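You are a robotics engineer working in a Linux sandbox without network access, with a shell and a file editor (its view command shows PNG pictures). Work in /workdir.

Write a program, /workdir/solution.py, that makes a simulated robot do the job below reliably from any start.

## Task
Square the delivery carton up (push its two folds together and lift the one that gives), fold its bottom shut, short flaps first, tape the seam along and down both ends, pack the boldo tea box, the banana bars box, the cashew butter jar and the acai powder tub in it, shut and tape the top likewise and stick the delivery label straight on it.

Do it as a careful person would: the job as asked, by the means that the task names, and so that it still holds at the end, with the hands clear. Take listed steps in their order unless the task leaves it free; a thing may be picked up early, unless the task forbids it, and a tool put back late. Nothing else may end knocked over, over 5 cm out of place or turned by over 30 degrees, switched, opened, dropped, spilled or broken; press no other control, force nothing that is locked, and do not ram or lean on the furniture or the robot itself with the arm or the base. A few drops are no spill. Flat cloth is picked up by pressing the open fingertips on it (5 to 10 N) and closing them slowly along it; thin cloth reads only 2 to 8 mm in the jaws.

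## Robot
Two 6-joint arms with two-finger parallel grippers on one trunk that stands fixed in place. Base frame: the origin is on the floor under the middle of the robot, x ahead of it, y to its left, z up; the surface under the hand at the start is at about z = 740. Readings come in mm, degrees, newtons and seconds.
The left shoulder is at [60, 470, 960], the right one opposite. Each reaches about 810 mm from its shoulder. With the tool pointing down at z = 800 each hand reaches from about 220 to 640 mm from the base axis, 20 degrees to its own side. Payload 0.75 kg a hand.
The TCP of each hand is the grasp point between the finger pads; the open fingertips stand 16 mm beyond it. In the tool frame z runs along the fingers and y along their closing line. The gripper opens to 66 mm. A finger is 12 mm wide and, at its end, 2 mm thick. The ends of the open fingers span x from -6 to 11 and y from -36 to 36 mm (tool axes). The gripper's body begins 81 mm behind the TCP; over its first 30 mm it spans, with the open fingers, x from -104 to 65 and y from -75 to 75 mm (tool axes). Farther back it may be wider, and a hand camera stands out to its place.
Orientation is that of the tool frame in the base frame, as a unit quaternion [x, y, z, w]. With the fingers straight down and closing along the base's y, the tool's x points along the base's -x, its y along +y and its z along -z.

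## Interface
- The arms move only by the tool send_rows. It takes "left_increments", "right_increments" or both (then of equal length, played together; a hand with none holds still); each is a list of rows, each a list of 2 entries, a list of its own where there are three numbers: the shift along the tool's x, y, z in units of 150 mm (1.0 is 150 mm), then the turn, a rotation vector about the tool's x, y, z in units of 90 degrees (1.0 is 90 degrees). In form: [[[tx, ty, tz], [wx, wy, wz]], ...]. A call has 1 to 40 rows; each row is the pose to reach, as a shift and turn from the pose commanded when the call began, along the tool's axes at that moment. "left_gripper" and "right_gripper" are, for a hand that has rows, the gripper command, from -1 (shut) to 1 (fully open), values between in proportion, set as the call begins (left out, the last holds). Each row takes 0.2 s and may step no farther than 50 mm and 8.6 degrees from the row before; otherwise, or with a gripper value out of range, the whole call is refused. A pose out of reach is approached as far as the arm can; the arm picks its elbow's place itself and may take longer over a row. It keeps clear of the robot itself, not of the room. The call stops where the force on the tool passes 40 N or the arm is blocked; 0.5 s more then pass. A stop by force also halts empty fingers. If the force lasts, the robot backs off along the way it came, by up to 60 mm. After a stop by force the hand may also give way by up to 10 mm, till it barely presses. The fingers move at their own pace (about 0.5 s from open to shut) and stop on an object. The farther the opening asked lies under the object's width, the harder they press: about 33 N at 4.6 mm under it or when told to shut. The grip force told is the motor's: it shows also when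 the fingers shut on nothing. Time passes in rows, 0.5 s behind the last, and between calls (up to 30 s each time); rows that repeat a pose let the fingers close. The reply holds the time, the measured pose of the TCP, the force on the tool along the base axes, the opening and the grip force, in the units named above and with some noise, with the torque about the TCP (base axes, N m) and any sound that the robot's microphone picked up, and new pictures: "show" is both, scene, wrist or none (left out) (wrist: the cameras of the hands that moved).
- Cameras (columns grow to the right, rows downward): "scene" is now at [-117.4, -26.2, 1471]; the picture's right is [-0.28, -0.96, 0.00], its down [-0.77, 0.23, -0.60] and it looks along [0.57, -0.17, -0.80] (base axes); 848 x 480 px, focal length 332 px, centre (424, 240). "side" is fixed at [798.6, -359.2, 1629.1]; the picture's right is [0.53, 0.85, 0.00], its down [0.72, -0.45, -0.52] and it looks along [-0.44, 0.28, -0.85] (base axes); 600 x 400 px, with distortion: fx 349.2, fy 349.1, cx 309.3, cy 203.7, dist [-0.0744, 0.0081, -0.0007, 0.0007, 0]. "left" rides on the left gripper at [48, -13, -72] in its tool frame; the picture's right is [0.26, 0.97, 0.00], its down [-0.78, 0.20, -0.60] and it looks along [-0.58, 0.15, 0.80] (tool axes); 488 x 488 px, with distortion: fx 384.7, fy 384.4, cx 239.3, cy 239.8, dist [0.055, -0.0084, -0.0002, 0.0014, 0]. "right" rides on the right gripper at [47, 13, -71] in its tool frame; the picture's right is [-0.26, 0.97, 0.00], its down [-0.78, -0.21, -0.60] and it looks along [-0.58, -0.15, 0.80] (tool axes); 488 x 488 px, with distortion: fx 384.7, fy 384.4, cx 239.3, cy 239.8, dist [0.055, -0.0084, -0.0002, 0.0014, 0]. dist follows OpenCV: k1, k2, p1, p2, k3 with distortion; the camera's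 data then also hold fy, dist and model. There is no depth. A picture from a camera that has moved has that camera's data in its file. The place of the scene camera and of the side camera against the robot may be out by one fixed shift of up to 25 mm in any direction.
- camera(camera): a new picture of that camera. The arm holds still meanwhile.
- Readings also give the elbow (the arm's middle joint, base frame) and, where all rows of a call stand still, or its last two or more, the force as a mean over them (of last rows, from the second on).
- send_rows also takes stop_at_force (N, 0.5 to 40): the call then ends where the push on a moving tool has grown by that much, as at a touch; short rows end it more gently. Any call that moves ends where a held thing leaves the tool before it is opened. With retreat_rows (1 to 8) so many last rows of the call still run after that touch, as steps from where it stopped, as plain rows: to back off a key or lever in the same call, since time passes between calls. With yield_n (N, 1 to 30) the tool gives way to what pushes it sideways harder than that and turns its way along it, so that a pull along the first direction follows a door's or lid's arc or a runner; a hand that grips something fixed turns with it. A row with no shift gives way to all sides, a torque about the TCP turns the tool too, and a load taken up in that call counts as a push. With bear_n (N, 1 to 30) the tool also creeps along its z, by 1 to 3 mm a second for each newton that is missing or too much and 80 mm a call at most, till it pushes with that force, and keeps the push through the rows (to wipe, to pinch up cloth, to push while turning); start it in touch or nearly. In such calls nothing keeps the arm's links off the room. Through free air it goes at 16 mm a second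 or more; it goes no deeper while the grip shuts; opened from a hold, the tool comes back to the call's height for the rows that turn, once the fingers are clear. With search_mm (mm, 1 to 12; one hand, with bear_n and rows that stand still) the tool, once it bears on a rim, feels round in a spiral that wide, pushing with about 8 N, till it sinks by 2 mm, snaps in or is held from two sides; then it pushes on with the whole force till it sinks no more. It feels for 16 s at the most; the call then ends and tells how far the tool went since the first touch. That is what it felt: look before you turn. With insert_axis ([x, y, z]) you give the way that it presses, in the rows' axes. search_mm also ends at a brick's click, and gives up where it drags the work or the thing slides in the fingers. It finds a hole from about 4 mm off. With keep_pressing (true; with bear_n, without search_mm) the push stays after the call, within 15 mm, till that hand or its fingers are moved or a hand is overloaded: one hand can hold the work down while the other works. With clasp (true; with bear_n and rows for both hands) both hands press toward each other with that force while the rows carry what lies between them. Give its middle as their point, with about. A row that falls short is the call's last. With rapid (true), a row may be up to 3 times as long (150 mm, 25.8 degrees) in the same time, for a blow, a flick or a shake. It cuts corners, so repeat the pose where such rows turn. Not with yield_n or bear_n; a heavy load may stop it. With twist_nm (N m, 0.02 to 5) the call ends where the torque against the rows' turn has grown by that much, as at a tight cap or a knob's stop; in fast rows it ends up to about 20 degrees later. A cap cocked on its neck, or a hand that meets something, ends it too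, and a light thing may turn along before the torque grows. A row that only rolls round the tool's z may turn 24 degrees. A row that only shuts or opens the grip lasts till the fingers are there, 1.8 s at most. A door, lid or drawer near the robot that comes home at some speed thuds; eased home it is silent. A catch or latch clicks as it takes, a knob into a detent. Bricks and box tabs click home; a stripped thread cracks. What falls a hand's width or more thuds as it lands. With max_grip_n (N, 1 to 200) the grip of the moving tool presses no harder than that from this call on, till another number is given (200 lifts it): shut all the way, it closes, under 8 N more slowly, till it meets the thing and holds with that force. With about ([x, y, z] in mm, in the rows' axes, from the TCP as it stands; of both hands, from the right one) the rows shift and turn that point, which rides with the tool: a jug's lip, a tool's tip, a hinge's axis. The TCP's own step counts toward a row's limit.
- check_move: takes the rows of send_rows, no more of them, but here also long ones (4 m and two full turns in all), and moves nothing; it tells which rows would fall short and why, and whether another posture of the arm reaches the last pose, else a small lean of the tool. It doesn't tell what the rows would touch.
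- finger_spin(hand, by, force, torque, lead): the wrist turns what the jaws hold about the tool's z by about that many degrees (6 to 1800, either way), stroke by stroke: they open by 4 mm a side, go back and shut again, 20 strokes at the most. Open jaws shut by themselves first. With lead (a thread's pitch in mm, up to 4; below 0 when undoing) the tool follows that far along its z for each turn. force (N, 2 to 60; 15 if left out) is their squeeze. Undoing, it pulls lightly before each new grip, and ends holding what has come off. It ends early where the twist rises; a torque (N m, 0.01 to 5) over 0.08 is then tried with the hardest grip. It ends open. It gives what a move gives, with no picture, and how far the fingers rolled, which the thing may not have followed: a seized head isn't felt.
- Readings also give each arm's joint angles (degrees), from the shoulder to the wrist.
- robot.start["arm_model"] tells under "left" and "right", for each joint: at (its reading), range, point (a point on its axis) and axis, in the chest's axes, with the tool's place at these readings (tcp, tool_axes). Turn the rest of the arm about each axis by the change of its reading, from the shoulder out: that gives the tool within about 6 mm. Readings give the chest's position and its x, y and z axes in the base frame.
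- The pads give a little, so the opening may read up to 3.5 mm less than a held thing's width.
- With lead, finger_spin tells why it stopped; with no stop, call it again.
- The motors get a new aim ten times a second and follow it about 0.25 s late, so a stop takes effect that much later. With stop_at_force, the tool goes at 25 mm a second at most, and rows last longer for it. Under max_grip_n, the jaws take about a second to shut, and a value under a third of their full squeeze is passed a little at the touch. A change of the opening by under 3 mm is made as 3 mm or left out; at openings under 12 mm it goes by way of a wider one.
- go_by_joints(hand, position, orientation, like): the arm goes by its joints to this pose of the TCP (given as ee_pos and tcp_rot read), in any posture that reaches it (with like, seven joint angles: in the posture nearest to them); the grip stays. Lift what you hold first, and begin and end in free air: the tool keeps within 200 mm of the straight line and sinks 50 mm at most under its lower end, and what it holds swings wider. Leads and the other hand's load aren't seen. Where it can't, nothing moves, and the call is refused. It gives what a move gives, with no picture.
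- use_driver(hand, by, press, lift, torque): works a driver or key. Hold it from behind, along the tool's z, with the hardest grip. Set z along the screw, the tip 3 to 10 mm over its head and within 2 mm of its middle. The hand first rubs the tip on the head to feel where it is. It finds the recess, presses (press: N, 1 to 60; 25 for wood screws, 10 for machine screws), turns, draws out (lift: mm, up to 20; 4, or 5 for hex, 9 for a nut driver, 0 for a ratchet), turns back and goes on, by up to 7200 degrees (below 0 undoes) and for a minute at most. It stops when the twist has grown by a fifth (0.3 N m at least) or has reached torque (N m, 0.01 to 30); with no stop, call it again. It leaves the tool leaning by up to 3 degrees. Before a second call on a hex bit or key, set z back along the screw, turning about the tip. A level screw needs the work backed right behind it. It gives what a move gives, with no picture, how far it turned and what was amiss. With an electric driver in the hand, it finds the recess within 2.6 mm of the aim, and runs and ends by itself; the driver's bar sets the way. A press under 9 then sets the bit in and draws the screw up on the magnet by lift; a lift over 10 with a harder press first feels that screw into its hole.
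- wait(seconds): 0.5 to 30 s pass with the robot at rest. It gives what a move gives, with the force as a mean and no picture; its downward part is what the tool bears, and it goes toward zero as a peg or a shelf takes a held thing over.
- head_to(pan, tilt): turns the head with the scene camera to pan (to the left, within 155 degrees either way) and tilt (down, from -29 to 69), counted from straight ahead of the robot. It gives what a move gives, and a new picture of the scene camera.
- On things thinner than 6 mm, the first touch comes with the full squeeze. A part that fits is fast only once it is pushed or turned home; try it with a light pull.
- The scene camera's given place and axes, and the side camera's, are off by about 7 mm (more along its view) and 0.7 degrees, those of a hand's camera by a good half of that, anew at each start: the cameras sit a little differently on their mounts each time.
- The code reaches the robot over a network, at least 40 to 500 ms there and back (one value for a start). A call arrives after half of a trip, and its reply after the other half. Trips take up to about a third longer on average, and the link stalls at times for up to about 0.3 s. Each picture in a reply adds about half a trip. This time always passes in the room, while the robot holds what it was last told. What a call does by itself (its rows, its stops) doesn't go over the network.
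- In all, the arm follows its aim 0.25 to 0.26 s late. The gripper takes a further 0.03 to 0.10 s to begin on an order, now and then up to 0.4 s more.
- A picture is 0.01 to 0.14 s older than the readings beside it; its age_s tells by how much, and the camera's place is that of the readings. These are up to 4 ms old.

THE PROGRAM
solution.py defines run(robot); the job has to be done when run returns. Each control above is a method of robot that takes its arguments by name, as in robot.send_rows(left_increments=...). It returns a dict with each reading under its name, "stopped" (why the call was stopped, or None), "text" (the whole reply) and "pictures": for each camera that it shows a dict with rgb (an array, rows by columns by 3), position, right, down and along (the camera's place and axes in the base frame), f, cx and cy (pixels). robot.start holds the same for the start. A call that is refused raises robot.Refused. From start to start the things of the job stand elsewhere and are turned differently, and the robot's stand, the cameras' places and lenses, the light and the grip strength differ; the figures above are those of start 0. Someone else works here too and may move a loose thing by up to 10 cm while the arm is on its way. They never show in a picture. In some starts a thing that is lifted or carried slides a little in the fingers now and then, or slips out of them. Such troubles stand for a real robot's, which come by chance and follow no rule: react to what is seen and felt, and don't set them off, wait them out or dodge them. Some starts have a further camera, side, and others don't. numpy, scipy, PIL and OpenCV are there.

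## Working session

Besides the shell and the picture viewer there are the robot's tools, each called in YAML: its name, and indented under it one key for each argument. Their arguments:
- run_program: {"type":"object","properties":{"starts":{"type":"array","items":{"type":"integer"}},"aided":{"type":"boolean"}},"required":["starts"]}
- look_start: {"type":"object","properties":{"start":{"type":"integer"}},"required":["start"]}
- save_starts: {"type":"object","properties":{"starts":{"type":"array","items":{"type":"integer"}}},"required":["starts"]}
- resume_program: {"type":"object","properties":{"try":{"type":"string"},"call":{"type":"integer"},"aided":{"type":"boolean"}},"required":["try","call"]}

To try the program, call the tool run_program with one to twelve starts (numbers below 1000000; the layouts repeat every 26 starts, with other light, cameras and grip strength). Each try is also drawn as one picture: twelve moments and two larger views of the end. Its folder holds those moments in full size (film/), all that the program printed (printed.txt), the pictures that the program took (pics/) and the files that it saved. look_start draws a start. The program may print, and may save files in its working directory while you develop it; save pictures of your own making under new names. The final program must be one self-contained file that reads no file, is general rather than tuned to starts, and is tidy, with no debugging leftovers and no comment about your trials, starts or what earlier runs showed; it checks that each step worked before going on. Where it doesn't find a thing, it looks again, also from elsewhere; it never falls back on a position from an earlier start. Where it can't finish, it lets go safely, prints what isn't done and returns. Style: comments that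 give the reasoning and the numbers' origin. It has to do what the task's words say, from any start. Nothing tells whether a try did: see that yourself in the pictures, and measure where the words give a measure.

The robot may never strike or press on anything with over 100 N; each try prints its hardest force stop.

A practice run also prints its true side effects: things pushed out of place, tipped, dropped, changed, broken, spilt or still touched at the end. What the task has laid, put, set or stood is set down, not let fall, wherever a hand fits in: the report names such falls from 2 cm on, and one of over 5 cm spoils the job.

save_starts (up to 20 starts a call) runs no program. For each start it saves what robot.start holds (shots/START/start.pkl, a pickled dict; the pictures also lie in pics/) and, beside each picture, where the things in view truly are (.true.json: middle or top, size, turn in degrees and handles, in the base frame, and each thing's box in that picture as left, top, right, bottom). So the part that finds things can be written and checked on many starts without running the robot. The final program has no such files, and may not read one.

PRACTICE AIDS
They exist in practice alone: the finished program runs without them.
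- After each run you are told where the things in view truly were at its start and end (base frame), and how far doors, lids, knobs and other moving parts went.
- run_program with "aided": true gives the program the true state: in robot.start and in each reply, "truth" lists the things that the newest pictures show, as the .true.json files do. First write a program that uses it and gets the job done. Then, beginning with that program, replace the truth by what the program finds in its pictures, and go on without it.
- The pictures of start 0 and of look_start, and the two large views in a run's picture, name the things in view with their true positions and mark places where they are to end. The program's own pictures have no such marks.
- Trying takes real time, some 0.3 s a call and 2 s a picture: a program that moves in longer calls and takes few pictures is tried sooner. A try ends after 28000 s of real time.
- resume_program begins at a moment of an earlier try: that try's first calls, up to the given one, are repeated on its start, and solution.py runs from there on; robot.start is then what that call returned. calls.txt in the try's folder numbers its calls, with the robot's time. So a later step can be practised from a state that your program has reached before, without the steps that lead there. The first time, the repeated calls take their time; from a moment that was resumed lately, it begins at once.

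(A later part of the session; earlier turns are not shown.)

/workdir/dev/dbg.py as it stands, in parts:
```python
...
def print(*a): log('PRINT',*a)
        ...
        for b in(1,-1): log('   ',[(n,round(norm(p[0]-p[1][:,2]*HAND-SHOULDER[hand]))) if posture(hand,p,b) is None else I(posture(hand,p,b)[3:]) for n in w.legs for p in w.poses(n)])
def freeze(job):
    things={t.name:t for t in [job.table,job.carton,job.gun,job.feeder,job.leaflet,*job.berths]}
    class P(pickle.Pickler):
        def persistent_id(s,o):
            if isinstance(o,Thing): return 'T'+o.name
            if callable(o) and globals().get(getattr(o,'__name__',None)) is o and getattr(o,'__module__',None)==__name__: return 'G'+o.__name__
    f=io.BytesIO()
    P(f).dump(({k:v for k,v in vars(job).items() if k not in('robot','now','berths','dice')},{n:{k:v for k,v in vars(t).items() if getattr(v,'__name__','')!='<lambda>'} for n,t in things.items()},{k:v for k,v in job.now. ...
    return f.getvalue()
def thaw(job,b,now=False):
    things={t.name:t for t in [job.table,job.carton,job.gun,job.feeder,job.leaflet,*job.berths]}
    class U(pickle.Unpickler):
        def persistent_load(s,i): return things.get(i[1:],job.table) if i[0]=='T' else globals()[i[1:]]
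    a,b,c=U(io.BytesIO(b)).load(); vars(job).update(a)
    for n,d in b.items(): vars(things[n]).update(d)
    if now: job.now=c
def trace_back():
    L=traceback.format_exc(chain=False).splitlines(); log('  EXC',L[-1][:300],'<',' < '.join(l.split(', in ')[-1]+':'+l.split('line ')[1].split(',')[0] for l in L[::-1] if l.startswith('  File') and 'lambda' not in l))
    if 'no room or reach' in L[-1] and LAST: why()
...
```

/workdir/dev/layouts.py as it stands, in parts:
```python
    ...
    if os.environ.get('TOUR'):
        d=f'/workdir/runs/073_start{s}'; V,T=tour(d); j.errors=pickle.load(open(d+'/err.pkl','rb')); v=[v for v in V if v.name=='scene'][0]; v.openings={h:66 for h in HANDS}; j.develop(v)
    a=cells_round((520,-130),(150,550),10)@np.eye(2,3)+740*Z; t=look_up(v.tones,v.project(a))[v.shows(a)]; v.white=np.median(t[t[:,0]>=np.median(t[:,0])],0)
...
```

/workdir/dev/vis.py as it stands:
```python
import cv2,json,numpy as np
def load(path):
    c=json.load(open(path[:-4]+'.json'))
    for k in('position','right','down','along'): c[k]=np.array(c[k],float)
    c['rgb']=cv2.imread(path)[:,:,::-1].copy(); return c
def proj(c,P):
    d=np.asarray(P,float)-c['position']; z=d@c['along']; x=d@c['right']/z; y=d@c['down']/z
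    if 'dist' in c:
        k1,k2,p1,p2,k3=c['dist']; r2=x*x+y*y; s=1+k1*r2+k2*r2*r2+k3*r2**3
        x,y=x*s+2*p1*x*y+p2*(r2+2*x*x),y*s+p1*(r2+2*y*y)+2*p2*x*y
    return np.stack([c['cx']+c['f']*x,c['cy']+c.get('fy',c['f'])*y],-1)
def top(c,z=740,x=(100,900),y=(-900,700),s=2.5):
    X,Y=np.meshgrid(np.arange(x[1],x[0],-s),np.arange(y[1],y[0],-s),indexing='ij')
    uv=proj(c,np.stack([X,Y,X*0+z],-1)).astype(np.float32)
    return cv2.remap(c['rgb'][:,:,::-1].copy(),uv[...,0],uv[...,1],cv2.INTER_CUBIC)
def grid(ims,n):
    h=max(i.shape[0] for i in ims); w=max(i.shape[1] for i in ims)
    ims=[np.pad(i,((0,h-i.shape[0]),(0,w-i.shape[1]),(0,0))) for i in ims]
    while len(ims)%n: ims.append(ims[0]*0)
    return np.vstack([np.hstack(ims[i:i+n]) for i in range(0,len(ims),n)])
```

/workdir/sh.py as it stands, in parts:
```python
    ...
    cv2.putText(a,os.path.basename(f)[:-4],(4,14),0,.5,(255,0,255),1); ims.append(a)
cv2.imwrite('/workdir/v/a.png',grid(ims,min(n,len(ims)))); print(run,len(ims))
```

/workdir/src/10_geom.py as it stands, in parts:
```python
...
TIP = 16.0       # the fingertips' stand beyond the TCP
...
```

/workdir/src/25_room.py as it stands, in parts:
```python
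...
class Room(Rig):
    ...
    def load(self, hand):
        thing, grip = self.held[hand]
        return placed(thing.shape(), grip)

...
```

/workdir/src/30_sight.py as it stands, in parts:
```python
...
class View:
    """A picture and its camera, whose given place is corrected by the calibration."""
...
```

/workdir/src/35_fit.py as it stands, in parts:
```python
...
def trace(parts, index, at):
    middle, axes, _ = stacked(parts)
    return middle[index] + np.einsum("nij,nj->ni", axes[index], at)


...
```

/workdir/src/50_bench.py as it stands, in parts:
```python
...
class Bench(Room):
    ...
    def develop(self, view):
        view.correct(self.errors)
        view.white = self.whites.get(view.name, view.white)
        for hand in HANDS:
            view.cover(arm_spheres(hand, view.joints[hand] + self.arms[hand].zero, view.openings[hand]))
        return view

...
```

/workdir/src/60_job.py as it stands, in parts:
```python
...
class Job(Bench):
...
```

run_program:
  starts: [0,2,3,5]
  aided: true

```text
start 0: the program ran to its end; ended at 150 s after 60 calls; force stops 0; side effects: none; picture: runs/074_start0/film.png
truly, at the start (base frame, mm): boldo tea box middle [259.0, 185.0, 770.0], turned 67.0 degrees; delivery carton inside top [339.0, -188.0, 818.0], turned -92.0 degrees; banana bars box middle [415.0, 50.0, 761.0], turned -15.0 degrees; cashew butter jar middle [389.0, 217.0, 773.0], turned 52.0 degrees; acai powder tub middle [558.0, -55.0, 777.0], turned 93.0 degrees; delivery label middle [535.0, 95.0, 815.0], turned -87.0 degrees; label feeder middle [561.0, 96.0, 777.0], turned -87.0 degrees; delivery carton back wall middle [379.0, -339.0, 751.0], turned to 178.0 degrees (shut 90.0, open 0.0); delivery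 carton back top flap middle [467.0, -342.0, 751.0], turned to 0.0 degrees (shut 90.0, open 0.0); delivery carton back bottom flap middle [290.0, -336.0, 751.0], turned to 0.0 degrees (shut 90.0, open 0.0); delivery carton left bottom flap middle [300.0, -152.0, 748.0], turned to 0.0 degrees (shut 90.0, open 0.0); delivery carton left wall middle [385.0, -154.0, 748.0], turned to 2.0 degrees (shut 90.0, open 0.0); delivery carton front top flap middle [472.0, -193.0, 742.0], turned to 0.0 degrees (shut 90.0, open 0.0); delivery carton front bottom flap middle [295.0, -187.0, 742.0], turned to 0.0 degrees (shut 90.0, open 0.0); delivery carton left top flap middle [470.0, -157.0, 748.0], turned to 0.0 degrees (shut 90.0, open 0.0); leaflet middle [736.0, -259.0, 873.0], turned -87.0 degrees
truly, at the end (base frame, mm): boldo tea box middle [259.0, 185.0, 770.0], turned 67.0 degrees; delivery carton inside top [339.0, -188.0, 818.0], turned -92.0 degrees; banana bars box middle [408.0, 114.0, 761.0], turned -17.0 degrees; cashew butter jar middle [389.0, 217.0, 773.0], turned 52.0 degrees; acai powder tub middle [558.0, -55.0, 777.0], turned 93.0 degrees; delivery label middle [535.0, 95.0, 815.0], turned -87.0 degrees; label feeder middle [561.0, 96.0, 777.0], turned -87.0 degrees; delivery carton left wall middle [385.0, -154.0, 748.0], turned to 2.0 degrees (shut 90.0, open 0.0); delivery carton left top flap middle [470.0, -157.0, 748.0], turned to 0.0 degrees (shut 90.0, open 0.0); delivery carton left bottom flap middle [300.0, -152.0, 748.0], turned to 0.0 degrees (shut 90.0, open 0.0); delivery carton front top flap middle [472.0, -193.0, 742.0], turned to 0.0 degrees (shut 90.0, open 0.0); delivery carton front bottom flap middle [295.0, -187.0, 742.0], turned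 to 0.0 degrees (shut 90.0, open 0.0); delivery carton back wall middle [379.0, -339.0, 751.0], turned to 178.0 degrees (shut 90.0, open 0.0); delivery carton back top flap middle [467.0, -342.0, 751.0], turned to 0.0 degrees (shut 90.0, open 0.0); delivery carton back bottom flap middle [290.0, -336.0, 751.0], turned to 0.0 degrees (shut 90.0, open 0.0)
truly, parts that move: delivery carton back wall turns from 90 (shut) to 0 (open) degrees: 178 at the start, 178 to 178 on the way, 178 at the end; delivery carton back top flap turns from 90 (shut) to 0 (open) degrees: 0 at the start, 0 to 0 on the way, 0 at the end; delivery carton back bottom flap turns from 90 (shut) to 0 (open) degrees: 0 at the start, 0 to 0 on the way, 0 at the end; delivery carton left bottom flap turns from 90 (shut) to 0 (open) degrees: 0 at the start, 0 to 0 on the way, 0 at the end; delivery carton left wall turns from 90 (shut) to 0 (open) degrees: 2 at the start, 2 to 2 on the way, 2 at the end; delivery carton front top flap turns from 90 (shut) to 0 (open) degrees: 0 at the start, 0 to 0 on the way, 0 at the end; delivery carton front bottom flap turns from 90 (shut) to 0 (open) degrees: 0 at the start, 0 to 0 on the way, 0 at the end; delivery carton left top flap turns from 90 (shut) to 0 (open) degrees: 0 at the start, 0 to 0 on the way, 0 at the end

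start 2: the program ran to its end; ended at 261 s after 138 calls; force stops 1, the hardest at 40 N; side effects: ord carton back is still touched; ord carton left is still touched; ord carton right is still touched; picture: runs/074_start2/film.png
truly, at the start (base frame, mm): delivery carton middle [515.0, -51.0, 742.0], turned -74.0 degrees; boldo tea box middle [318.0, 165.0, 770.0], turned -28.0 degrees; delivery carton inside top [473.0, -63.0, 818.0], turned -74.0 degrees; banana bars box middle [440.0, 120.0, 761.0], turned 83.0 degrees; cashew butter jar middle [306.0, 310.0, 773.0], turned 152.0 degrees; acai powder tub middle [414.0, 368.0, 777.0], turned 67.0 degrees; delivery label middle [561.0, 186.0, 815.0], turned -52.0 degrees; delivery carton left bottom flap middle [424.0, -41.0, 748.0], turned to 0.0 degrees (shut 90.0, open 0.0); delivery carton front bottom flap middle [430.0, -76.0, 742.0], turned to 0.0 degrees (shut 90.0, open 0.0); delivery carton back bottom flap middle [472.0, -220.0, 751.0], turned to 0.0 degrees (shut 90.0, open 0.0); delivery carton left wall middle [506.0, -17.0, 748.0], turned to 2.0 degrees (shut 90.0, open 0.0); delivery carton back wall middle [557.0, -195.0, 751.0], turned to 178.0 degrees (shut 90.0, open 0.0); delivery carton left top flap middle [587.0, 6.0, 748.0], turned to 0.0 degrees (shut 90.0, open 0.0); delivery carton front top flap middle [601.0, -26.0, 742.0], turned to 0.0 degrees (shut 90.0, open 0.0); delivery carton back top flap middle [642.0, -170.0, 751.0], turned to 0.0 degrees (shut 90.0, open 0.0); label feeder middle [582.0, 203.0, 777.0], turned -52.0 degrees
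truly, at the end (base frame, mm): boldo tea box middle [318.0, 165.0, 770.0], turned -28.0 degrees; banana bars box middle [443.0, 471.0, 761.0], turned 155.0 degrees; cashew butter jar middle [306.0, 310.0, 773.0], turned 152.0 degrees; acai powder tub middle [414.0, 368.0, 777.0], turned 67.0 degrees; delivery label middle [561.0, 186.0, 815.0], turned -52.0 degrees; delivery carton back wall middle [443.0, -223.0, 935.0], turned to 178.0 degrees (shut 90.0, open 0.0); delivery carton left wall middle [444.0, -97.0, 800.0], turned to 2.0 degrees (shut 90.0, open 0.0); delivery carton back top flap middle [532.0, -224.0, 935.0], turned to 0.2 degrees (shut 90.0, open 0.0); delivery carton left top flap middle [528.0, -97.0, 800.0], turned to 0.1 degrees (shut 90.0, open 0.0); delivery carton back bottom flap middle [355.0, -223.0, 935.0], turned to 0.1 degrees (shut 90.0, open 0.0); delivery carton left bottom flap middle [359.0, -97.0, 800.0], turned to 0.1 degrees (shut 90.0, open 0.0); delivery carton front bottom flap middle [355.0, -126.0, 820.0], turned to 0.0 degrees (shut 90.0, open 0.0); label feeder middle [582.0, 203.0, 777.0], turned -52.0 degrees; green tape gun middle [669.0, -421.0, 769.0], turned 17.0 degrees; leaflet middle [830.0, -64.0, 873.0], turned -85.0 degrees
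truly, parts that move: delivery carton left bottom flap turns from 90 (shut) to 0 (open) degrees: 0 at the start, 0 to 0.1 on the way, 0.1 at the end; delivery carton front bottom flap turns from 90 (shut) to 0 (open) degrees: 0 at the start, 0 to 0 on the way, 0 at the end; delivery carton back bottom flap turns from 90 (shut) to 0 (open) degrees: 0 at the start, 0 to 0.1 on the way, 0.1 at the end; delivery carton left wall turns from 90 (shut) to 0 (open) degrees: 2 at the start, 2 to 2 on the way, 2 at the end; delivery carton back wall turns from 90 (shut) to 0 (open) degrees: 178 at the start, 178 to 178 on the way, 178 at the end; delivery carton left top flap turns from 90 (shut) to 0 (open) degrees: 0 at the start, 0 to 0.1 on the way, 0.1 at the end; delivery carton front top flap turns from 90 (shut) to 0 (open) degrees: 0 at the start, 0 to 0 on the way, 0 at the end; delivery carton back top flap turns from 90 (shut) to 0 (open) degrees: 0 at the start, 0 to 0.2 on the way, 0.2 at the end

start 3: the program ran to its end; ended at 268 s after 135 calls; force stops 0; side effects: none; picture: runs/074_start3/film.png
truly, at the start (base frame, mm): delivery carton middle [359.0, -195.0, 742.0], turned -80.0 degrees; boldo tea box middle [349.0, 46.0, 770.0], turned -91.0 degrees; delivery carton inside top [315.0, -202.0, 818.0], turned -80.0 degrees; banana bars box middle [524.0, -2.0, 761.0], turned -13.0 degrees; cashew butter jar middle [309.0, 182.0, 773.0], turned 19.0 degrees; acai powder tub middle [392.0, 177.0, 777.0], turned -7.0 degrees; delivery label middle [555.0, 121.0, 815.0], turned -70.0 degrees; delivery carton back wall middle [384.0, -342.0, 751.0], turned to 178.0 degrees (shut 90.0, open 0.0); delivery carton back top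 flap middle [472.0, -327.0, 751.0], turned to 0.0 degrees (shut 90.0, open 0.0); delivery carton left wall middle [353.0, -160.0, 748.0], turned to 2.0 degrees (shut 90.0, open 0.0); label feeder middle [580.0, 130.0, 777.0], turned -70.0 degrees; delivery carton back bottom flap middle [297.0, -358.0, 751.0], turned to 0.0 degrees (shut 90.0, open 0.0); delivery carton front top flap middle [446.0, -180.0, 742.0], turned to 0.0 degrees (shut 90.0, open 0.0); delivery carton left top flap middle [436.0, -146.0, 748.0], turned to 0.0 degrees (shut 90.0, open 0.0); delivery carton front bottom flap middle [271.0, -210.0, 742.0], turned to 0.0 degrees (shut 90.0, open 0.0); delivery carton left bottom flap middle [269.0, -175.0, 748.0], turned to 0.0 degrees (shut 90.0, open 0.0)
truly, at the end (base frame, mm): boldo tea box middle [421.0, 350.0, 770.0], turned 8.0 degrees; delivery carton inside top [382.0, -161.0, 818.0], turned -82.0 degrees; banana bars box middle [324.0, 293.0, 761.0], turned -33.0 degrees; cashew butter jar middle [309.0, 182.0, 773.0], turned 19.0 degrees; acai powder tub middle [392.0, 177.0, 777.0], turned -7.0 degrees; delivery label middle [555.0, 121.0, 815.0], turned -70.0 degrees
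truly, parts that move: delivery carton back wall turns from 90 (shut) to 0 (open) degrees: 178 at the start, 178 to 178 on the way, 178 at the end; delivery carton back top flap turns from 90 (shut) to 0 (open) degrees: 0 at the start, 0 to 0 on the way, 0 at the end; delivery carton left wall turns from 90 (shut) to 0 (open) degrees: 2 at the start, 2 to 2 on the way, 2 at the end; delivery carton back bottom flap turns from 90 (shut) to 0 (open) degrees: 0 at the start, 0 to 0 on the way, 0 at the end; delivery carton front top flap turns from 90 (shut) to 0 (open) degrees: 0 at the start, 0 to 0.1 on the way, 0.1 at the end; delivery carton left top flap turns from 90 (shut) to 0 (open) degrees: 0 at the start, 0 to 0 on the way, 0 at the end; delivery carton front bottom flap turns from 90 (shut) to 0 (open) degrees: 0 at the start, 0 to 0 on the way, 0 at the end; delivery carton left bottom flap turns from 90 (shut) to 0 (open) degrees: 0 at the start, 0 to 0 on the way, 0 at the end

start 5: the program ran to its end; ended at 185 s after 90 calls; force stops 0; side effects: ord bars was dropped, not set down; banana bars box was let fall 7 cm into its place; picture: runs/074_start5/film.png
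truly, at the start (base frame, mm): boldo tea box middle [361.0, 120.0, 770.0], turned -33.0 degrees; delivery carton inside top [377.0, -218.0, 818.0], turned -69.0 degrees; banana bars box middle [484.0, 0.0, 761.0], turned 174.0 degrees; cashew butter jar middle [399.0, 293.0, 773.0], turned 91.0 degrees; acai powder tub middle [469.0, 193.0, 777.0], turned 145.0 degrees; delivery label middle [596.0, 134.0, 815.0], turned -77.0 degrees; delivery carton left bottom flap middle [327.0, -200.0, 748.0], turned to 0.0 degrees (shut 90.0, open 0.0); delivery carton left wall middle [407.0, -170.0, 748.0], turned to 2.0 degrees (shut 90.0, open 0.0); delivery carton front bottom flap middle [336.0, -234.0, 742.0], turned to 0.0 degrees (shut 90.0, open 0.0); delivery carton left top flap middle [486.0, -139.0, 748.0], turned to 0.0 degrees (shut 90.0, open 0.0); delivery carton front top flap middle [502.0, -171.0, 742.0], turned to 0.0 degrees (shut 90.0, open 0.0); delivery carton back bottom flap middle [389.0, -374.0, 751.0], turned to 0.0 degrees (shut 90.0, open 0.0); delivery carton back wall middle [473.0, -343.0, 751.0], turned to 178.0 degrees (shut 90.0, open 0.0); delivery carton back top flap middle [556.0, -311.0, 751.0], turned to 0.0 degrees (shut 90.0, open 0.0); label feeder middle [621.0, 140.0, 777.0], turned -77.0 degrees
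truly, at the end (base frame, mm): boldo tea box middle [378.0, 371.0, 770.0], turned 8.0 degrees; delivery carton inside top [377.0, -218.0, 818.0], turned -69.0 degrees; banana bars box middle [609.0, 110.0, 837.0], turned 158.0 degrees; cashew butter jar middle [399.0, 293.0, 773.0], turned 91.0 degrees; delivery label middle [596.0, 134.0, 815.0], turned -77.0 degrees; label feeder middle [621.0, 140.0, 777.0], turned -77.0 degrees; delivery carton left top flap middle [486.0, -139.0, 748.0], turned to 0.0 degrees (shut 90.0, open 0.0)
truly, parts that move: delivery carton left bottom flap turns from 90 (shut) to 0 (open) degrees: 0 at the start, 0 to 0 on the way, 0 at the end; delivery carton left wall turns from 90 (shut) to 0 (open) degrees: 2 at the start, 2 to 2 on the way, 2 at the end; delivery carton front bottom flap turns from 90 (shut) to 0 (open) degrees: 0 at the start, 0 to 0 on the way, 0 at the end; delivery carton left top flap turns from 90 (shut) to 0 (open) degrees: 0 at the start, 0 to 0 on the way, 0 at the end; delivery carton front top flap turns from 90 (shut) to 0 (open) degrees: 0 at the start, 0 to 0 on the way, 0 at the end; delivery carton back bottom flap turns from 90 (shut) to 0 (open) degrees: 0 at the start, 0 to 0 on the way, 0 at the end; delivery carton back wall turns from 90 (shut) to 0 (open) degrees: 178 at the start, 178 to 178 on the way, 178 at the end; delivery carton back top flap turns from 90 (shut) to 0 (open) degrees: 0 at the start, 0 to 0 on the way, 0 at the end
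```

```bash
cd /workdir && for s in 0 5; do echo "--- $s"; grep -v chose runs/074_start$s/log.txt | cut -c1-200; done
```

```text
--- 0
== 0 find the things #0 t0 real 0
  zeros [array([ 0.4, -0. ,  0.6, -1.9,  0.4, -1.4]), array([-0.2,  0.3, -0.1,  1.6,  0.1, -0.5])]
    see table [52] 0.59 [955,-223,740,3,720] d[0,2,0,0,0]
    see carton [52] 0.61 [377,-184,740,-91,2] d[377,-184,0,-91,0]
    see leaflet [52] 0.48 [632,-260,740,5] d[632,-260,0,5]
    see tape gun [52] 0.72 [430,-611,769,14] d[430,-611,0,14]
    see label feeder [52] 0.56 [555,101,740,4] d[555,101,0,4]
    see boldo tea box [52] 0.67 [254,188,740,67] d[254,188,0,67]
    see banana bars box [52] 0.67 [409,55,740,-13] d[409,55,0,-13]
    see cashew butter jar [52] 0.59 [382,221,740,0] d[382,221,0,0]
    see acai powder tub [52] 0.56 [552,-49,740,0] d[552,-49,0,0]
    see carton [53] 0.61 [377,-184,740,-92,2] d[1,0,0,0,0]
    see leaflet [53] 0.51 [632,-260,740,5] d[1,0,0,0]
    see tape gun [53] 0.74 [429,-611,769,14] d[-1,-1,0,0]
    see label feeder [53] 0.57 [554,101,740,4] d[-2,0,0,0]
    see boldo tea box [53] 0.67 [254,188,740,67] d[0,0,0,0]
    see banana bars box [53] 0.66 [410,55,740,-14] d[0,0,0,-1]
    see cashew butter jar [53] 0.60 [382,220,740,0] d[0,0,0,0]
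    see acai powder tub [53] 0.56 [552,-49,740,0] d[0,0,0,0]
    see carton [52, 6, 8] 0.41 [379,-185,739,-92,2] d[2,-1,-1,0,0]
    see carton [52, 6, 8] 0.42 [380,-186,738,-92,2] d[1,0,0,0,0]
    see leaflet [52, 6, 8] 0.42 [637,-261,737,4] d[4,-1,-1,0]
    see tape gun [52, 6, 8] 0.46 [431,-614,766,14] d[2,-2,-1,0]
    see label feeder [52, 6, 8] 0.40 [556,101,737,4] d[3,0,-1,0]
    see boldo tea box [52, 6, 8] 0.62 [255,189,738,67] d[1,1,0,0]
    see banana bars box [52, 6, 8] 0.49 [411,55,737,-14] d[2,0,-1,-1]
    see cashew butter jar [52, 6, 8] 0.45 [384,221,737,0] d[2,1,-1,0]
    see acai powder tub [52, 6, 8] 0.38 [555,-50,737,0] d[3,-1,-1,0]
== 1 square the carton up #53 t108 real 324
    see banana bars box [55, 56] 0.19 [411,55,737,-14] NO
  EXC <run_path>.Trouble: the banana bars box has been moved < reach:1528 < take:1535 < shift:1649 < <genexpr>:1681 < make_room:1681 < drag:1721 < square:1761 < go:2135
END #56 t146 real 339
--- 5
== 0 find the things #0 t0 real 0
  zeros [array([-0.6,  0.2,  0.1,  1.8,  0.9,  2.3]), array([-0. ,  0.4,  0.1,  0.1,  1. , -5.4])]
    see table [52] 0.47 [966,-224,740,0,719] d[1,1,0,0,-1]
    see carton [52] 0.54 [411,-199,740,-68,2] d[411,-199,0,-68,0]
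    see leaflet [52] 0.49 [707,-232,740,5] d[707,-232,0,5]
    see tape gun [52] 0.68 [433,-622,769,-5] d[433,-622,0,-5]
    see label feeder [52] 0.56 [611,139,740,13] d[611,139,0,13]
    see boldo tea box [52] 0.56 [356,122,740,-31] d[356,122,0,-31]
    see banana bars box [52] 0.63 [475,2,740,-10] d[475,2,0,-10]
    see cashew butter jar [52] 0.60 [394,292,740,0] d[394,292,0,0]
    see acai powder tub [52] 0.54 [465,193,740,0] d[465,193,0,0]
    see carton [53] 0.54 [412,-199,740,-68,2] d[0,0,0,0,0]
    see leaflet [53] 0.48 [707,-232,740,5] d[0,0,0,0]
    see tape gun [53] 0.69 [433,-622,769,-5] d[-1,0,0,-1]
    see label feeder [53] 0.56 [611,140,740,13] d[0,0,0,0]
    see boldo tea box [53] 0.57 [357,122,740,-32] d[1,0,0,-1]
    see banana bars box [53] 0.69 [477,2,740,-8] d[2,0,0,1]
    see cashew butter jar [53] 0.60 [394,293,740,0] d[0,1,0,0]
    see acai powder tub [53] 0.53 [464,194,740,0] d[-1,0,0,0]
    see carton [52, 6, 8] 0.38 [413,-201,737,-69,2] d[2,-1,-3,0,0]
    see carton [52, 6, 8] 0.38 [414,-201,736,-69,2] d[1,0,-1,0,0]
    see leaflet [52, 6, 8] 0.45 [714,-234,734,5] d[6,-2,-2,0]
    see tape gun [52, 6, 8] 0.46 [436,-626,763,-5] d[3,-4,-2,0]
    see label feeder [52, 6, 8] 0.42 [615,140,737,14] d[3,0,0,0]
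    see boldo tea box [52, 6, 8] 0.49 [356,121,738,-33] d[0,-1,2,-1]
    see banana bars box [52, 6, 8] 0.49 [479,1,736,-6] d[2,-1,0,2]
    see cashew butter jar [52, 6, 8] 0.50 [395,294,738,0] d[1,0,2,0]
    see acai powder tub [52, 6, 8] 0.41 [465,194,737,0] d[1,1,1,0]
== 1 square the carton up #53 t106 real 308
    see boldo tea box [55, 56] 0.43 [356,120,738,-33] d[0,0,0,0]
  #57 t144 over L m[-1,-4,1] F[1,-1,2] o66 
  #61 t147 down L m[0,0,2] F[-5,2,6] o66 C[419,-202,742] y-69 t0 W2 
  #64 t151 up L m[-3,1,-2] F[5,-2,-6] o47 C[419,-202,742] y-69 t0 W2 
  #69 t158 down L m[4,2,4] F[-6,3,12] o47 C[419,-202,742] y-69 t0 
  #72 t160 up L m[0,2,-1] F[0,-1,-7] o66 C[419,-202,742] y-69 t0 
    see boldo tea box [74] 0.55 [376,373,738,7] d[1,2,0,-1]
    see banana bars box [76, 77] 0.54 [478,1,736,-7] d[-2,0,0,0]
  #78 t172 over L m[-2,-2,1] F[6,-9,-3] o61 
  #82 t175 down L m[-1,-1,-1] F[-7,8,6] o61 W2 
  #85 t178 up L m[-1,0,-1] F[9,-12,-9] o44 W2 
  ! 86 send_rows ['stopped in row 8 (left hand): the held thing left the tool; the commanded pose is now the measured one'] stopped in row 8 (left hand): the held thing left the tool; the commanded po
  EXC <run_path>.Trouble: a move was stopped: stopped in row 8 (left hand): the held thing left the tool; the commanded pose is now the measured one < lose_track:340 < play:370 < travel:659 < set_down
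END #86 t182 real 409
```

```bash
cd /workdir && for s in 2 3; do echo "--- $s"; sed -n '/== 1/,$p' runs/074_start$s/log.txt | grep -v chose | cut -c1-200; done
```

```text
--- 2
== 1 square the carton up #53 t113 real 329
    see banana bars box [57, 58] 0.51 [434,121,736,84] d[0,1,0,0]
  #59 t156 over L m[-1,1,-3] F[-1,-3,1] o61 
  #63 t159 down L m[1,0,2] F[-2,-1,3] o61 C[515,-51,742] y-74 t0 W2 
  #66 t164 up L m[0,-2,2] F[-2,-4,-9] o44 C[515,-51,742] y-74 t0 W2 
  #71 t171 down L m[2,3,2] F[1,1,8] o44 C[515,-51,742] y-74 t0 
  #74 t174 up L m[2,2,1] F[-1,0,-7] o61 C[515,-51,742] y-74 t0 
    see banana bars box [76] 0.51 [435,473,736,155] d[3,0,0,0]
    see carton [80] 0.58 [507,-49,735,-74,2] d[-1,0,0,0,0]
  #82 t193 slide R m[0,5,3] F[10,6,4] o66 C[476,-160,746] y-99 t2 W2 
  #84 t194 away R m[0,0,0] F[1,0,-7] o66 C[476,-161,742] y-99 t0 W2 
    see carton [86] 0.58 [469,-158,735,-98,2] d[39,2,0,-8,0]
    see carton [88] 0.57 [470,-158,735,-98,2] d[1,0,0,0,0]
  #90 t205 slide R m[6,-1,5] F[10,6,6] o65 C[451,-164,742] y-93 t0 W2 
  #92 t206 away R m[1,0,2] F[1,0,-7] o66 C[447,-164,742] y-93 t0 W2 
    see carton [94] 0.57 [441,-162,735,-92,2] d[11,-2,0,-2,0]
    see carton [96, 97, 98] 0.51 [441,-162,735,-92,2] d[0,0,0,0,0]
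  #99 t218 over L m[4,-1,0] F[-6,-8,4] o0 R m[-3,-2,-1] F[1,6,-2] o50 
  #103 t222 touch L m[-2,-3,2] F[-18,-15,18] o0 C[447,-164,742] y-93 t0 W2 
  #105 t224 touch R m[3,-1,3] F[1,-15,24] o48 C[447,-164,742] y-93 t0 W2 
  #107 t226 level R m[3,-1,0] F[2,8,-8] o50 C[447,-164,742] y-93 t0 W2 
  #111 t229 meet L m[-5,4,1] F[-13,-10,9] o0 R m[0,0,-1] F[3,8,-7] o50 C[447,-164,742] y-93 t0 W2 
  #113 t231 squeeze L m[0,-1,1] F[-21,-6,8] o0 R m[-5,-5,1] F[16,3,-7] o52 C[445,-161,742] y-93 t0 W2 
  #115 t234 start L m[0,-1,1] F[-21,-6,7] o0 R m[3,-3,1] F[18,7,-4] o52 C[445,-159,759] y-93 t9 W2 
  #117 t238 meet L m[-1,1,0] F[-11,-10,9] o0 R m[0,0,-1] F[0,-6,4] o50 C[446,-161,742] y-93 t0 W2 
  #119 t240 level R m[1,-1,-1] F[2,5,-1] o50 C[446,-161,742] y-93 t0 W2 
  #123 t243 meet L m[-1,1,0] F[-9,-10,10] o0 R m[0,-2,0] F[1,3,0] o50 C[446,-161,742] y-93 t0 W2 
  #125 t245 squeeze L m[21,-24,3] F[-11,-6,3] o0 R m[-20,-8,3] F[6,-1,2] o51 C[426,-184,753] y-89 t6 W2 
  ! 126 send_rows ['stopped in row 2 (right hand): the held thing left the tool; the commanded pose is now the measured one'] stopped in row 2 (right hand): the held thing left the tool; the commanded
  ! 127 send_rows ['stopped in row 6 (right hand): the held thing left the tool; the commanded pose is now the measured one'] stopped in row 6 (right hand): the held thing left the tool; the commanded
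  #129 t251 start L m[35,-40,5] F[9,10,-9] o0 R m[-33,-10,9] F[2,8,-7] o49 C[419,-190,778] y-87 t18 W2 
  #131 t253 rise L m[19,-19,4] F[3,3,-4] o0 R m[-15,-4,5] F[-1,1,-6] o49 C[421,-174,788] y-87 t25 W2 
  #133 t256 stand L m[-3,6,3] F[-2,3,0] o0 R m[5,5,9] F[9,-7,7] o51 C[442,-137,808] y-91 t38 W2 
  ! 134 send_rows ['stops so far: 1, the hardest at 40 N', 'stopped in row 3 (right hand): the force on the tool passed its limit at 40 N (the readings are from after the stop); the commanded pose is 
  EXC <run_path>.Trouble: a move was stopped: stopped in row 3 (right hand): the force on the tool passed its limit at 40 N (the readings are from after the stop); the commanded pose is now the measur
END #134 t257 real 587
--- 3
== 1 square the carton up #53 t114 real 327
    see boldo tea box [57, 58] 0.54 [351,41,742,-91] d[1,-1,0,1]
  #59 t156 over L m[0,-4,-3] F[-2,-2,2] o66 
  #63 t160 down L m[-1,-1,-2] F[2,3,3] o66 C[359,-195,742] y-80 t0 W2 
  #66 t164 up L m[-1,-1,1] F[0,1,-7] o48 C[359,-195,742] y-80 t0 W2 
  #73 t174 down L m[-1,-3,-1] F[1,0,2] o48 C[359,-195,742] y-80 t0 
  #76 t177 up L m[0,-3,0] F[1,1,-6] o66 C[359,-195,742] y-80 t0 
    see boldo tea box [78] 0.66 [426,346,742,7] d[-4,-1,0,1]
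    see banana bars box [80, 81] 0.56 [525,-9,741,-14] d[-1,0,0,0]
  #82 t188 over L m[-3,0,0] F[-11,10,2] o61 
  #86 t191 down L m[-1,-2,0] F[-9,7,5] o61 W2 
  #89 t195 up L m[1,-1,0] F[13,-10,-10] o44 W2 
  #92 t202 down L m[1,0,0] F[-4,1,6] o44 
  #95 t205 up L m[-2,1,-1] F[3,-3,-8] o60 
    see banana bars box [97] 0.53 [328,288,741,-33] d[-2,-2,0,1]
    see carton [101] 0.56 [359,-200,742,-81,2] d[1,0,0,0,0]
  #103 t222 slide R m[-2,-3,2] F[-14,-8,21] o65 W2 
  #105 t224 away R m[0,-1,1] F[-1,-1,-7] o66 W2 
    see carton [107] 0.57 [417,-165,742,-80,2] d[-13,-5,0,10,0]
    see carton [109] 0.57 [417,-165,742,-81,2] d[1,0,0,0,0]
  #111 t234 slide R m[-3,-1,2] F[-15,-9,22] o65 W2 
  #113 t236 away R m[-1,0,1] F[-1,0,-7] o66 W2 
    see carton [115] 0.57 [423,-165,742,-82,2] d[-7,-5,0,8,0]
    see carton [117] 0.57 [423,-165,742,-82,2] d[0,0,0,0,0]
  #119 t246 slide R m[1,-5,2] F[1,-2,14] o66 W2 
  #121 t248 away R m[0,1,-1] F[0,0,-7] o66 W2 
    see carton [123] 0.58 [425,-162,742,-83,2] d[-5,-2,0,7,0]
    see carton [125] 0.57 [425,-162,742,-82,2] d[0,0,0,0,0]
  #127 t258 slide R m[2,-5,3] F[10,3,7] o66 W2 
  #129 t259 away R m[-1,-1,0] F[0,0,-7] o66 W2 
    see carton [131] 0.57 [428,-162,742,-83,2] d[-2,-2,0,7,0]
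  EXC <run_path>.Trouble: the right hand has no room or reach for its next move < choose:593 < choose:2088 < plan:1694 < squaring_ways:1700 < square:1762 < go:2135
  WHY right ['over', 'touch', 'level', 'meet', 'squeeze', 'start', 'rise', 'stand', 'hold'] 3 reachable of 6 [-9. -7. -5.]
    [ over[33] touch[4,-5] level[1,4] meet[7] squeeze[7,7] start[14,38,58] rise[87,114] stand[134,135] hold[133]
    {'tape gun': -5, 'table': -2}
END #131 t263 real 584
```

```bash
cd /workdir && cat old/dev/sq.py | cut -c1-260 | head -50; cat > dev/tr.py <<'E'
"""reading a try's trace"""
from pv import *
DRY=True; exec(open('/workdir/dev/dbg.py').read().split('def freeze')[1].split('def trace_back')[0].join(['import io\ndef freeze','']))
def I(v): return str(np.round(v).astype(int).tolist()).replace(' ','')
class Try:
    def __init__(s,name):
        if isinstance(name,int): name=sorted(glob.glob(f'/workdir/runs/*_start{name}'))[-1]
        s.d=d=name if '/' in name else '/workdir/runs/'+name; s.R=[]; f=open(d+'/trace.pkl','rb')
        while f.peek(1): s.R.append(pickle.load(f))
        s.cal=next((r[2:] for r in s.R if r[1]=='cal'),None)
    def of(s,kind): return [(r[0],)+r[2:] for r in s.R if r[1]==kind]
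    def job(s,call=1e9):
        """the job as at the last refit/grip up to a call"""
        class F: start=None
        j=Job(F); thaw(j,[r for r in s.R if r[1] in('refit','grip') and r[0]<=call][-1][-1],True); return j
    def view(s,id,j=None):
        _,cam,q,o=[r for r in s.of('view') if r[0]==id][0]; f=f'{s.d}/pics/{id:03d}_{cam}'; c=json.load(open(f+'.json')); c['rgb']=cv2.imread(f+'.png')[:,:,::-1].copy()
        v=View(cam,c,q,o); v.id=id; return (j or s.job()).develop(v)
    def truth(s,call=1e9):
        T={}
        for c,t in s.of('truth'):
            if c<=call: T.update(t)
        return T
    def read(s,call): return [r for r in s.of('read') if r[0]<=call][-1][2]
def show(ims,n=4):
    cv2.imwrite('/workdir/v/a.png',grid(ims,min(n,len(ims))))
if os.path.exists('/workdir/v/a.png'): os.remove('/workdir/v/a.png')
E
cd dev; cat > t1.py <<'E'
from tr import *
t=Try(2); j=t.job(); F=j.carton.pose; print(j.top,j.carton.state)
for c in (99,103,105,107,111,113,115,117,119,123,125):
    r=t.read(c); (a,A),(b,B)=r['left']['pose'],r['right']['pose']; o=r['right']['o']
    print(c,F[1].T@(a+TIP*A[:,2]-F[0]),F[1].T@(b+TIP*B[:,2]-(o/2+1)*np.sign(B[2,1])*B[:,1]-F[0]),o)
E
python3 t1.py
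```

```text
def true_flat():
    a=vec(*TRUTH['delivery carton left wall']['pivot']); b=vec(*TRUTH['delivery carton back wall']['pivot']); e=unit((b-a)*[1,1,0]); C=a-e*40; C[2]=740
    return C,e
def square(rig,C,e):
    n=np.cross(Z,e); rig.boxes['carton']=[(C+75*e+6*Z,np.column_stack([e,n,Z]),vec(185,126,6))]
    P=lambda s,z:C+e*s+Z*z
    def F(a,lean,ds=0,dz=0):
        y=-e*cos(lean)+Z*sin(lean)
        return tip_at(P(111+150*cos(a)+ds,2.8+150*sin(a)+dz)+26*y,leaning(-e,lean))
    L=rig.choose('left',[[tip_at(P(s,z),leaning(rot_z(y)@e,44,r)) for s,z in((-125,40),(-120,1),(-112,1))] for y in(0,10,20,30,-10) for r in(0,180)],0,('table','carton'))
    RL=L[0][1]
    rig.travel(left=L,right=rig.choose('right',[[F(2,42,15,35),F(2,42),F(45,36),F(85,0)]],50,('table','carton')),grip=dict(left=0,right=50))
    rig.move(left=L[1:3],right=[F(2,42,7),F(2,42)],pace=[15,4])
    rig.move(left=[L[2]]*4,right=[F(a,42) for a in(2,2,6,16)],pace=6,push=dict(left=e*28,right=-e*28),show='scene'); tsum(rig.now)
    if TRUTH['delivery carton left wall']['now']<10 and not DRY: raise Trouble('flat')
    for As,f in((((30,40),(45,36)),14),(((60,30),(80,20)),6)):
        u=-e*cos(As[1][0]*.4)-Z*sin(As[1][0]*.4)
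        rig.move(left=[L[2]]*len(As),right=[F(*a) for a in As],pace=18,push=dict(left=e*f,right=u*f))
    rig.go('right',F(85,0,0,2),pace=8,push=-8*Z)
    rig.go('left',[tip_at(P(-140,40),RL),tip_at(P(-200,130),RL),tip_at(P(-270,200),RL)])
    rig.boxes['carton']=carton_boxes(P(0,78.5),np.column_stack([e,Z,-n]))
735.4579667009444 [ 440.5 -161.9  735.5  -91.9    2. ]
99 [-120.9   -0.2   40.3] [273.4  -3.5  41. ] 50.0
103 [-126.4   -2.     1.5] [275.5  -2.3  41.1] 50.0
105 [-126.    -1.5    1.2] [278.3  -2.5   1.8] 48.0
107 [-126.1   -1.7    1.3] [268.7  -2.4   7.6] 50.0
111 [-116.8    4.5    1.7] [261.7  -1.3   7.1] 50.0
113 [-111.6   -0.6    1.9] [256.6  -6.4   8.2] 52.0
115 [-111.6   -0.6    1.9] [251.3  -4.6  64. ] 51.6
117 [-112.5    1.1    1.5] [260.8  -0.6   6.6] 50.0
119 [-112.5    1.1    1.5] [267.1  -1.9   5.4] 50.0
123 [-112.5    1.1    1.5] [260.8  -2.4   6.9] 50.0
125 [-90.8 -24.4   3.9] [240.9  -8.6   8.7] 50.8
```

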